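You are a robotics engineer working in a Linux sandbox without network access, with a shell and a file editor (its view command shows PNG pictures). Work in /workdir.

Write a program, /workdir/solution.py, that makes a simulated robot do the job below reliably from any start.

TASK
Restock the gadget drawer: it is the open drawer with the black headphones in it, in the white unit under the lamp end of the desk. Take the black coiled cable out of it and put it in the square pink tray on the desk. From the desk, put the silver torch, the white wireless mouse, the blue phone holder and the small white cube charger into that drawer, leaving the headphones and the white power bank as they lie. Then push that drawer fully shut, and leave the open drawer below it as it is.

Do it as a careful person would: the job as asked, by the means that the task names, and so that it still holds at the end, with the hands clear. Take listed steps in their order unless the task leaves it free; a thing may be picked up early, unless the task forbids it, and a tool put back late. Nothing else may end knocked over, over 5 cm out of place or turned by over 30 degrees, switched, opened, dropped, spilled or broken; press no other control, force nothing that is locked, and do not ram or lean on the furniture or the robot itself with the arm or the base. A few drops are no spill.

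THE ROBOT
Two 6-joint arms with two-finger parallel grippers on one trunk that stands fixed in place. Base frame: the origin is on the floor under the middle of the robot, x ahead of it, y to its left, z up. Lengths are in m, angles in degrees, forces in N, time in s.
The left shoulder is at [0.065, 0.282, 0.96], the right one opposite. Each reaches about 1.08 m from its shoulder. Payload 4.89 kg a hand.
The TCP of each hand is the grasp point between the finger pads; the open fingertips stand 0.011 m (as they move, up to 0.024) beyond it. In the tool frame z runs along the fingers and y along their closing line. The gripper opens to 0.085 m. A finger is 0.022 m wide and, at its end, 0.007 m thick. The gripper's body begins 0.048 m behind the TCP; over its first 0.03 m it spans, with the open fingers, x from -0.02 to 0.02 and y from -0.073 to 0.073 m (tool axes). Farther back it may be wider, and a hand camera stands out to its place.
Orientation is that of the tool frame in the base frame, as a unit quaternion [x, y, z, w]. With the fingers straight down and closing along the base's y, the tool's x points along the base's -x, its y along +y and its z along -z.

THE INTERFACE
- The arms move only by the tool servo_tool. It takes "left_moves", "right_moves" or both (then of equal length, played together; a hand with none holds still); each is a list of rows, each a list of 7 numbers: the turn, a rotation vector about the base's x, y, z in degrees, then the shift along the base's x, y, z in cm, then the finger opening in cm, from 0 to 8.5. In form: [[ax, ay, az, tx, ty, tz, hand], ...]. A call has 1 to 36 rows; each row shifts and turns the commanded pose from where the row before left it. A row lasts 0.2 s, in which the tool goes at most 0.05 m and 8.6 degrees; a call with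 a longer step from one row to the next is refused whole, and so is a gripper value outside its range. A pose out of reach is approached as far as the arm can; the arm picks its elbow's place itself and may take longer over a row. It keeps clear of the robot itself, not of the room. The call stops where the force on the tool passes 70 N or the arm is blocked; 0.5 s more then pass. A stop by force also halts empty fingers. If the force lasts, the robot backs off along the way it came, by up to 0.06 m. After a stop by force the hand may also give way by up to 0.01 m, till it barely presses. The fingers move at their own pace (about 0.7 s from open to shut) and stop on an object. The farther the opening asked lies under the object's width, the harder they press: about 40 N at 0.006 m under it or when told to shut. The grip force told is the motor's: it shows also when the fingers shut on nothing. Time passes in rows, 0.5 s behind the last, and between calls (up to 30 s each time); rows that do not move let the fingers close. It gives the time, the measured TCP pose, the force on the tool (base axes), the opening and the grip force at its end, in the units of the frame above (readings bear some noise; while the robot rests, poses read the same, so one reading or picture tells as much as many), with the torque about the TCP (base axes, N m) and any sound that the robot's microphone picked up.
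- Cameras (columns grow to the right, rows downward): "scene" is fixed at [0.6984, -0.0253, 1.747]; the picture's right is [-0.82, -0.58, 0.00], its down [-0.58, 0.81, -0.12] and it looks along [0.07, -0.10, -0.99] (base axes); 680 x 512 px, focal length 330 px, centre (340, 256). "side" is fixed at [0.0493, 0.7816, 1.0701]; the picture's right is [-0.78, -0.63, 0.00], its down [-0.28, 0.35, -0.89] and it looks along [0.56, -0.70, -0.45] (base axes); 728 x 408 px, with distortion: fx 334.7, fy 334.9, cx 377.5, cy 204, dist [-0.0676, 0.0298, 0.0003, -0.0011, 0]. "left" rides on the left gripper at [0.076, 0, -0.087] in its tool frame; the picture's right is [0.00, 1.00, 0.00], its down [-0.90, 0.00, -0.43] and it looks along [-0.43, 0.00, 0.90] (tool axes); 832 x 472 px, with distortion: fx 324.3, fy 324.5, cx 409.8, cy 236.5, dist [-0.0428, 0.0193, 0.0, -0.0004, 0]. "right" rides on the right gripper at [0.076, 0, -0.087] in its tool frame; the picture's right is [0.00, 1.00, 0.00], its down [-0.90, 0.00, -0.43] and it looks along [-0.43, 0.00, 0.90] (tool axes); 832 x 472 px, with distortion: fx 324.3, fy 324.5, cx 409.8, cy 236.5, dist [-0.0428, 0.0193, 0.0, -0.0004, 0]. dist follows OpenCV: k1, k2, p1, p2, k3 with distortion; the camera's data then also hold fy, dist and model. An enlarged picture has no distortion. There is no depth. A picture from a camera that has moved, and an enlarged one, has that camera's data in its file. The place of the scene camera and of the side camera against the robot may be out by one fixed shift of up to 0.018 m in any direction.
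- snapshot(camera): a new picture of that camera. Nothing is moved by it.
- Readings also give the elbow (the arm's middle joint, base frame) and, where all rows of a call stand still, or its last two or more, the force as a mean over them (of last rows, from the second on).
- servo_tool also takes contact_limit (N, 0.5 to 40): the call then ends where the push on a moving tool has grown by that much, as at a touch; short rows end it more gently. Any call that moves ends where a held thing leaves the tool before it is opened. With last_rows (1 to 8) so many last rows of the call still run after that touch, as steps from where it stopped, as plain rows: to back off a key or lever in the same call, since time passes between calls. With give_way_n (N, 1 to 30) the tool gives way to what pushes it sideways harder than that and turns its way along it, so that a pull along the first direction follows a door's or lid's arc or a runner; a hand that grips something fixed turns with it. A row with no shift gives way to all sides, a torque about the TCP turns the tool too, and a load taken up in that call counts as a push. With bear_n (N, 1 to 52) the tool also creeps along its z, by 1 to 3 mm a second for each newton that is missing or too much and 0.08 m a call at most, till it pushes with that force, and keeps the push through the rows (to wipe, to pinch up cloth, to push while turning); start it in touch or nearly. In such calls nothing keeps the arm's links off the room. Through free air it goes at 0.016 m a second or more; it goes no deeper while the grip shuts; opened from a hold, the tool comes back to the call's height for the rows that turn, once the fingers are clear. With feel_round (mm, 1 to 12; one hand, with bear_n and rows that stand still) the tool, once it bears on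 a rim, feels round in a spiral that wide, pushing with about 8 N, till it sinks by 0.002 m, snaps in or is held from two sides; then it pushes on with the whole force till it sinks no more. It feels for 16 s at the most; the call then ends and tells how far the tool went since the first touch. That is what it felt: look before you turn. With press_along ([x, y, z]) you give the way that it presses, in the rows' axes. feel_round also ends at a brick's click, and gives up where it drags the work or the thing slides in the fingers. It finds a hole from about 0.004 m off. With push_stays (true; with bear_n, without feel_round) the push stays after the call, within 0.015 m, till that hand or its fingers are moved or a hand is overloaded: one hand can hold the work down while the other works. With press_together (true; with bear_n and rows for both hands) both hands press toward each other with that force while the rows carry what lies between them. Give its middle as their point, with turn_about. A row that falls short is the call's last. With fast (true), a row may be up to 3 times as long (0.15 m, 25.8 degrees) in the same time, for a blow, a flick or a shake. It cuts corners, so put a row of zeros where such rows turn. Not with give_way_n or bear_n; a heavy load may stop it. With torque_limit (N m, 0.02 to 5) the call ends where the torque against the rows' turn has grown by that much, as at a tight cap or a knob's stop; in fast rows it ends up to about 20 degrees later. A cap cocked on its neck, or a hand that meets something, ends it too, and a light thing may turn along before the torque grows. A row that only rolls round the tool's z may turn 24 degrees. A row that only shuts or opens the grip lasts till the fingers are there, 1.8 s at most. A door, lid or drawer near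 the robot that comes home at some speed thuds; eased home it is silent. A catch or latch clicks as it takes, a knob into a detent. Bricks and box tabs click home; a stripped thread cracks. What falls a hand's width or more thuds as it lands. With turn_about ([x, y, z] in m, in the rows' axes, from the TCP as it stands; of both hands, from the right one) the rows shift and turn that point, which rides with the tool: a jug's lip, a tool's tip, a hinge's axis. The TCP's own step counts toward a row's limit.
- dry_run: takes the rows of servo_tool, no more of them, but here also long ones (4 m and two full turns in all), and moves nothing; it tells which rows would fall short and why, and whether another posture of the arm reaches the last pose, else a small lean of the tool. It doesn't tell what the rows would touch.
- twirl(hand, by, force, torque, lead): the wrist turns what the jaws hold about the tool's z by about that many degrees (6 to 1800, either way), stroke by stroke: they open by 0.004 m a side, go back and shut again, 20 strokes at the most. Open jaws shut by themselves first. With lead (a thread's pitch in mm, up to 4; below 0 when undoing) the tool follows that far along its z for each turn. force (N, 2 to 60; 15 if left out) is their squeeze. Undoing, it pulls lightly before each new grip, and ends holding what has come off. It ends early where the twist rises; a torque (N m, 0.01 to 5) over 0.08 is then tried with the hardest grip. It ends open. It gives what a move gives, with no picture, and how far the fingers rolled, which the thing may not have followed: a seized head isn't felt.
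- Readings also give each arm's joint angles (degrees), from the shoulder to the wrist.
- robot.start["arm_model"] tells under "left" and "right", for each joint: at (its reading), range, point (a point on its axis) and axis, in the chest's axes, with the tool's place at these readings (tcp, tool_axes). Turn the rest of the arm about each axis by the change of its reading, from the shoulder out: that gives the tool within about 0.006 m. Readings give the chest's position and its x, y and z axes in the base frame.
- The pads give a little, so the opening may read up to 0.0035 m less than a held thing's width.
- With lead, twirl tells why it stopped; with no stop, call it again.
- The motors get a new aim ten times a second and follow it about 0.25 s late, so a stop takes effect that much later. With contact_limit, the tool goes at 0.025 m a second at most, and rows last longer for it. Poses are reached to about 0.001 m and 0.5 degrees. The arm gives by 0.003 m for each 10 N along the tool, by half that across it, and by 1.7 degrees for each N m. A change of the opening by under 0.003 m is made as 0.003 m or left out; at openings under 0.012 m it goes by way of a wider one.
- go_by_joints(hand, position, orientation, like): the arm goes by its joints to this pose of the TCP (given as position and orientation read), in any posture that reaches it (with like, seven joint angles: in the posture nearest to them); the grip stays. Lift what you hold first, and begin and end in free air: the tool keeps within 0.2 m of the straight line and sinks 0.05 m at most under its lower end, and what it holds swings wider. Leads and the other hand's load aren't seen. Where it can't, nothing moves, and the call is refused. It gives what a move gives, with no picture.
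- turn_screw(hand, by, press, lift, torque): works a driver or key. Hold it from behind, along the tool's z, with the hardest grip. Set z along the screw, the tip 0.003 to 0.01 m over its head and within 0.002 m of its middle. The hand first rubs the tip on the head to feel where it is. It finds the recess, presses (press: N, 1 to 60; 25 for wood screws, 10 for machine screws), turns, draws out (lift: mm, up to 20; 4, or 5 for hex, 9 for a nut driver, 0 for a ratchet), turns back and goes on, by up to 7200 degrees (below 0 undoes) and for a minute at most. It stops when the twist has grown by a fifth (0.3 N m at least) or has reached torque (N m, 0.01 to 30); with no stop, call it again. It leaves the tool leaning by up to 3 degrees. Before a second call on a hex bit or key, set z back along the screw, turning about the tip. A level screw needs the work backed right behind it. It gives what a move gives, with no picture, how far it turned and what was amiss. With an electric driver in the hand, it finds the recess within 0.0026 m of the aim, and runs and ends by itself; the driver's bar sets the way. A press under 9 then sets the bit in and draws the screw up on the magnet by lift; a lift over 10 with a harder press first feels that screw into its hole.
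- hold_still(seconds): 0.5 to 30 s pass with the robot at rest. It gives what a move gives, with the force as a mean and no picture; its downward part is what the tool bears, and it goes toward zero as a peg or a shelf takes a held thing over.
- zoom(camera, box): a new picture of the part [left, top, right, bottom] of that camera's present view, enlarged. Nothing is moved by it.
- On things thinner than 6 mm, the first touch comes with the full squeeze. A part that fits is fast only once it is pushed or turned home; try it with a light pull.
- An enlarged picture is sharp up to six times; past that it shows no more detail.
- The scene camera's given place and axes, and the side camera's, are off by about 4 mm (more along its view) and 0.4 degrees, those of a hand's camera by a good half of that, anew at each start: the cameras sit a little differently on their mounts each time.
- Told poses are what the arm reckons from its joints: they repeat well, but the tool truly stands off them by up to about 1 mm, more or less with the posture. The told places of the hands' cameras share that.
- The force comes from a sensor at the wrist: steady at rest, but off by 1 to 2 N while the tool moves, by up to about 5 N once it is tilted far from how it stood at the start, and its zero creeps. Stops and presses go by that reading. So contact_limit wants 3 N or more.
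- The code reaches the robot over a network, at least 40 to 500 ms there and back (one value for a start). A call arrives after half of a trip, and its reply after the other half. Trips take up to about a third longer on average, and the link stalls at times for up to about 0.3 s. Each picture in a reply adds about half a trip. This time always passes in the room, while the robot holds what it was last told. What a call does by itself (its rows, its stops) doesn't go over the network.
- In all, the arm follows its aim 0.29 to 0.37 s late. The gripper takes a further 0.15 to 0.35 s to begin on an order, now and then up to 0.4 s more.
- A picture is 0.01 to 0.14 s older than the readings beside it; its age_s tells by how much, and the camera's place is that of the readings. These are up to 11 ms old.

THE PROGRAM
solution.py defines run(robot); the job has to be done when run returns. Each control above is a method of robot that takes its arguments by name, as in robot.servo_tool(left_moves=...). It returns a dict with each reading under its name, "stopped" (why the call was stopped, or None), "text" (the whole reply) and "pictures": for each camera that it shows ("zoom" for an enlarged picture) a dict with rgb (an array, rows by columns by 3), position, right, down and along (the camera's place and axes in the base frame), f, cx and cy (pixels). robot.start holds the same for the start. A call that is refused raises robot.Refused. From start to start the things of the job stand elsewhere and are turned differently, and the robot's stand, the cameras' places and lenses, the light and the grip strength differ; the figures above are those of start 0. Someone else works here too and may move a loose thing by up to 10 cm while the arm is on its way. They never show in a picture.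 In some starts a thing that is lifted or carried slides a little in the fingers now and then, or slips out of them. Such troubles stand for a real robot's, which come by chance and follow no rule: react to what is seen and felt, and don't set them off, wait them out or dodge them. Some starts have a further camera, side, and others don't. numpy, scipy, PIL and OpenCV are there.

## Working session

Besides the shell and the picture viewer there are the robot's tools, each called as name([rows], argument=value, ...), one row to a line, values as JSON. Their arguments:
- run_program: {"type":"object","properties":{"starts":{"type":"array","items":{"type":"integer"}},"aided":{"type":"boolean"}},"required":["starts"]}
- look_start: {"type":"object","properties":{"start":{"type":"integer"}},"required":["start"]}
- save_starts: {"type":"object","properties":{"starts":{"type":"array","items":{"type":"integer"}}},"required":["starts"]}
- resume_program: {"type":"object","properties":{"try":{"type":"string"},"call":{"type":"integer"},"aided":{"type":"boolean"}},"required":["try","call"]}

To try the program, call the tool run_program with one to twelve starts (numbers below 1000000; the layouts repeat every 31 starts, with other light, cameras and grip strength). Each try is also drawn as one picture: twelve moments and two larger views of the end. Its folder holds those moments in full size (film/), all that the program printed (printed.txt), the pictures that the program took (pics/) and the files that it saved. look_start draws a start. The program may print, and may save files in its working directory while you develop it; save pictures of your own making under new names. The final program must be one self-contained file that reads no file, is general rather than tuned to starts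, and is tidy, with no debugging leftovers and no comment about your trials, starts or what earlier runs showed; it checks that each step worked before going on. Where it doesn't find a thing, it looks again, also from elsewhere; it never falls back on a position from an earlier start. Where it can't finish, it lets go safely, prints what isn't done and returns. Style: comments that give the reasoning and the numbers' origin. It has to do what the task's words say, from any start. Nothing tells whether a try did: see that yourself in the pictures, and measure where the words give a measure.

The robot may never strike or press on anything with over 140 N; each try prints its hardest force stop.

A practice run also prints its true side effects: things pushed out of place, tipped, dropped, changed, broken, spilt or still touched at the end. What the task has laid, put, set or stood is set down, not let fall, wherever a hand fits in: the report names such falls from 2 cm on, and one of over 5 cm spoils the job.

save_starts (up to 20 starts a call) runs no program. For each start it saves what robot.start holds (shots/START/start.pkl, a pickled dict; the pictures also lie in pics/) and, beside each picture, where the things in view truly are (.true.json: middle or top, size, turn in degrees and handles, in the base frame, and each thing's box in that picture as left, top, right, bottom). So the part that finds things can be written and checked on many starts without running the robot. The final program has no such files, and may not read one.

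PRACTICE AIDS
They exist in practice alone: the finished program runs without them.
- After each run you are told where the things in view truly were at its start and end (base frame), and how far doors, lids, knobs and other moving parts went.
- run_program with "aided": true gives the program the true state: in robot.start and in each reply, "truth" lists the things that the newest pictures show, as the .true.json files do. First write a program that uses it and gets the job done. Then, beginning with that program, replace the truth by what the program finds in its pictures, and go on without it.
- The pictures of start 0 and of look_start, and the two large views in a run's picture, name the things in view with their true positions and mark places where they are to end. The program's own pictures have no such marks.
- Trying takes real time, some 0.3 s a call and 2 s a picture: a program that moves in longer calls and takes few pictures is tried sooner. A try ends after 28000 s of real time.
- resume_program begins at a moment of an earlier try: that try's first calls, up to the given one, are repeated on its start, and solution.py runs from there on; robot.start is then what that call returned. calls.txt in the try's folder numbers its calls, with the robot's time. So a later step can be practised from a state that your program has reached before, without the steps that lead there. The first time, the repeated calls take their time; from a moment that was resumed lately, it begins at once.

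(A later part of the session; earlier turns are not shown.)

View /tmp/ends_044.png

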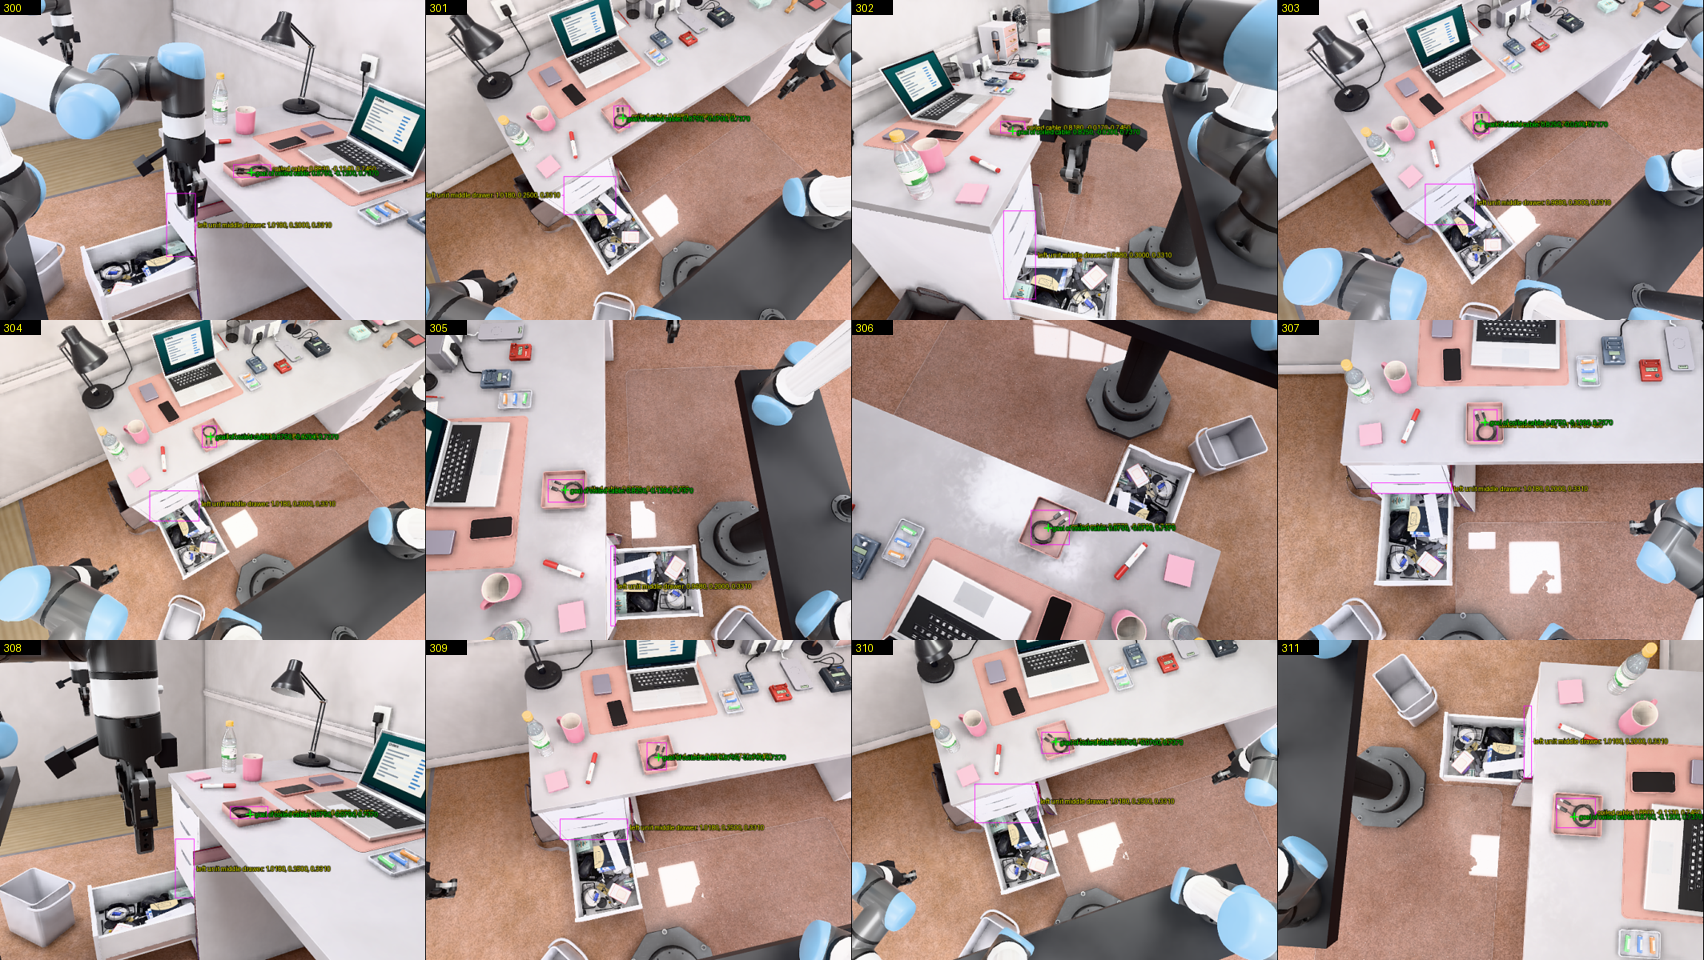

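View /workdir/runs/044_start310/film.png

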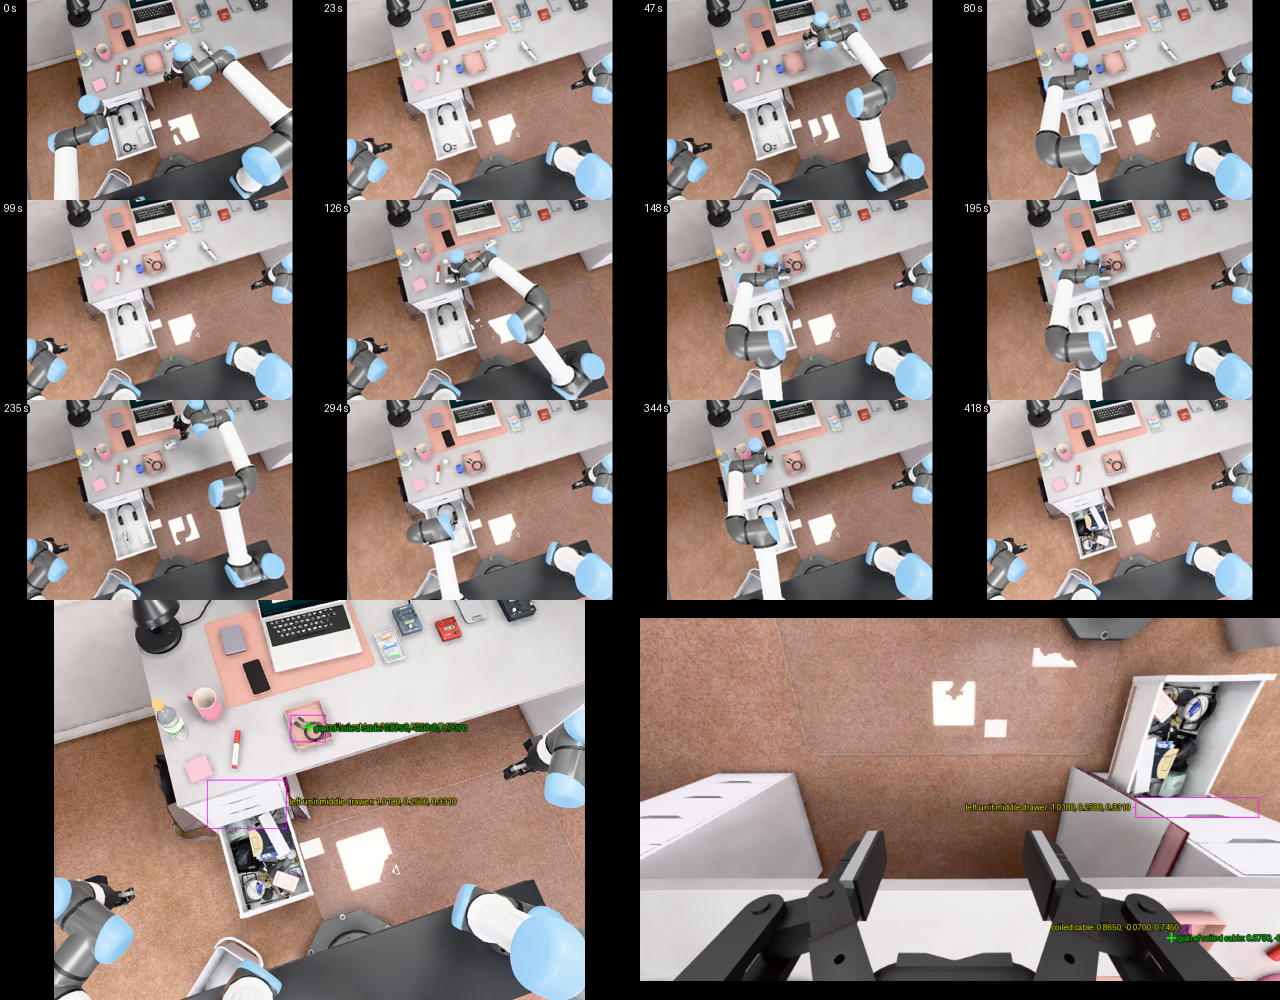

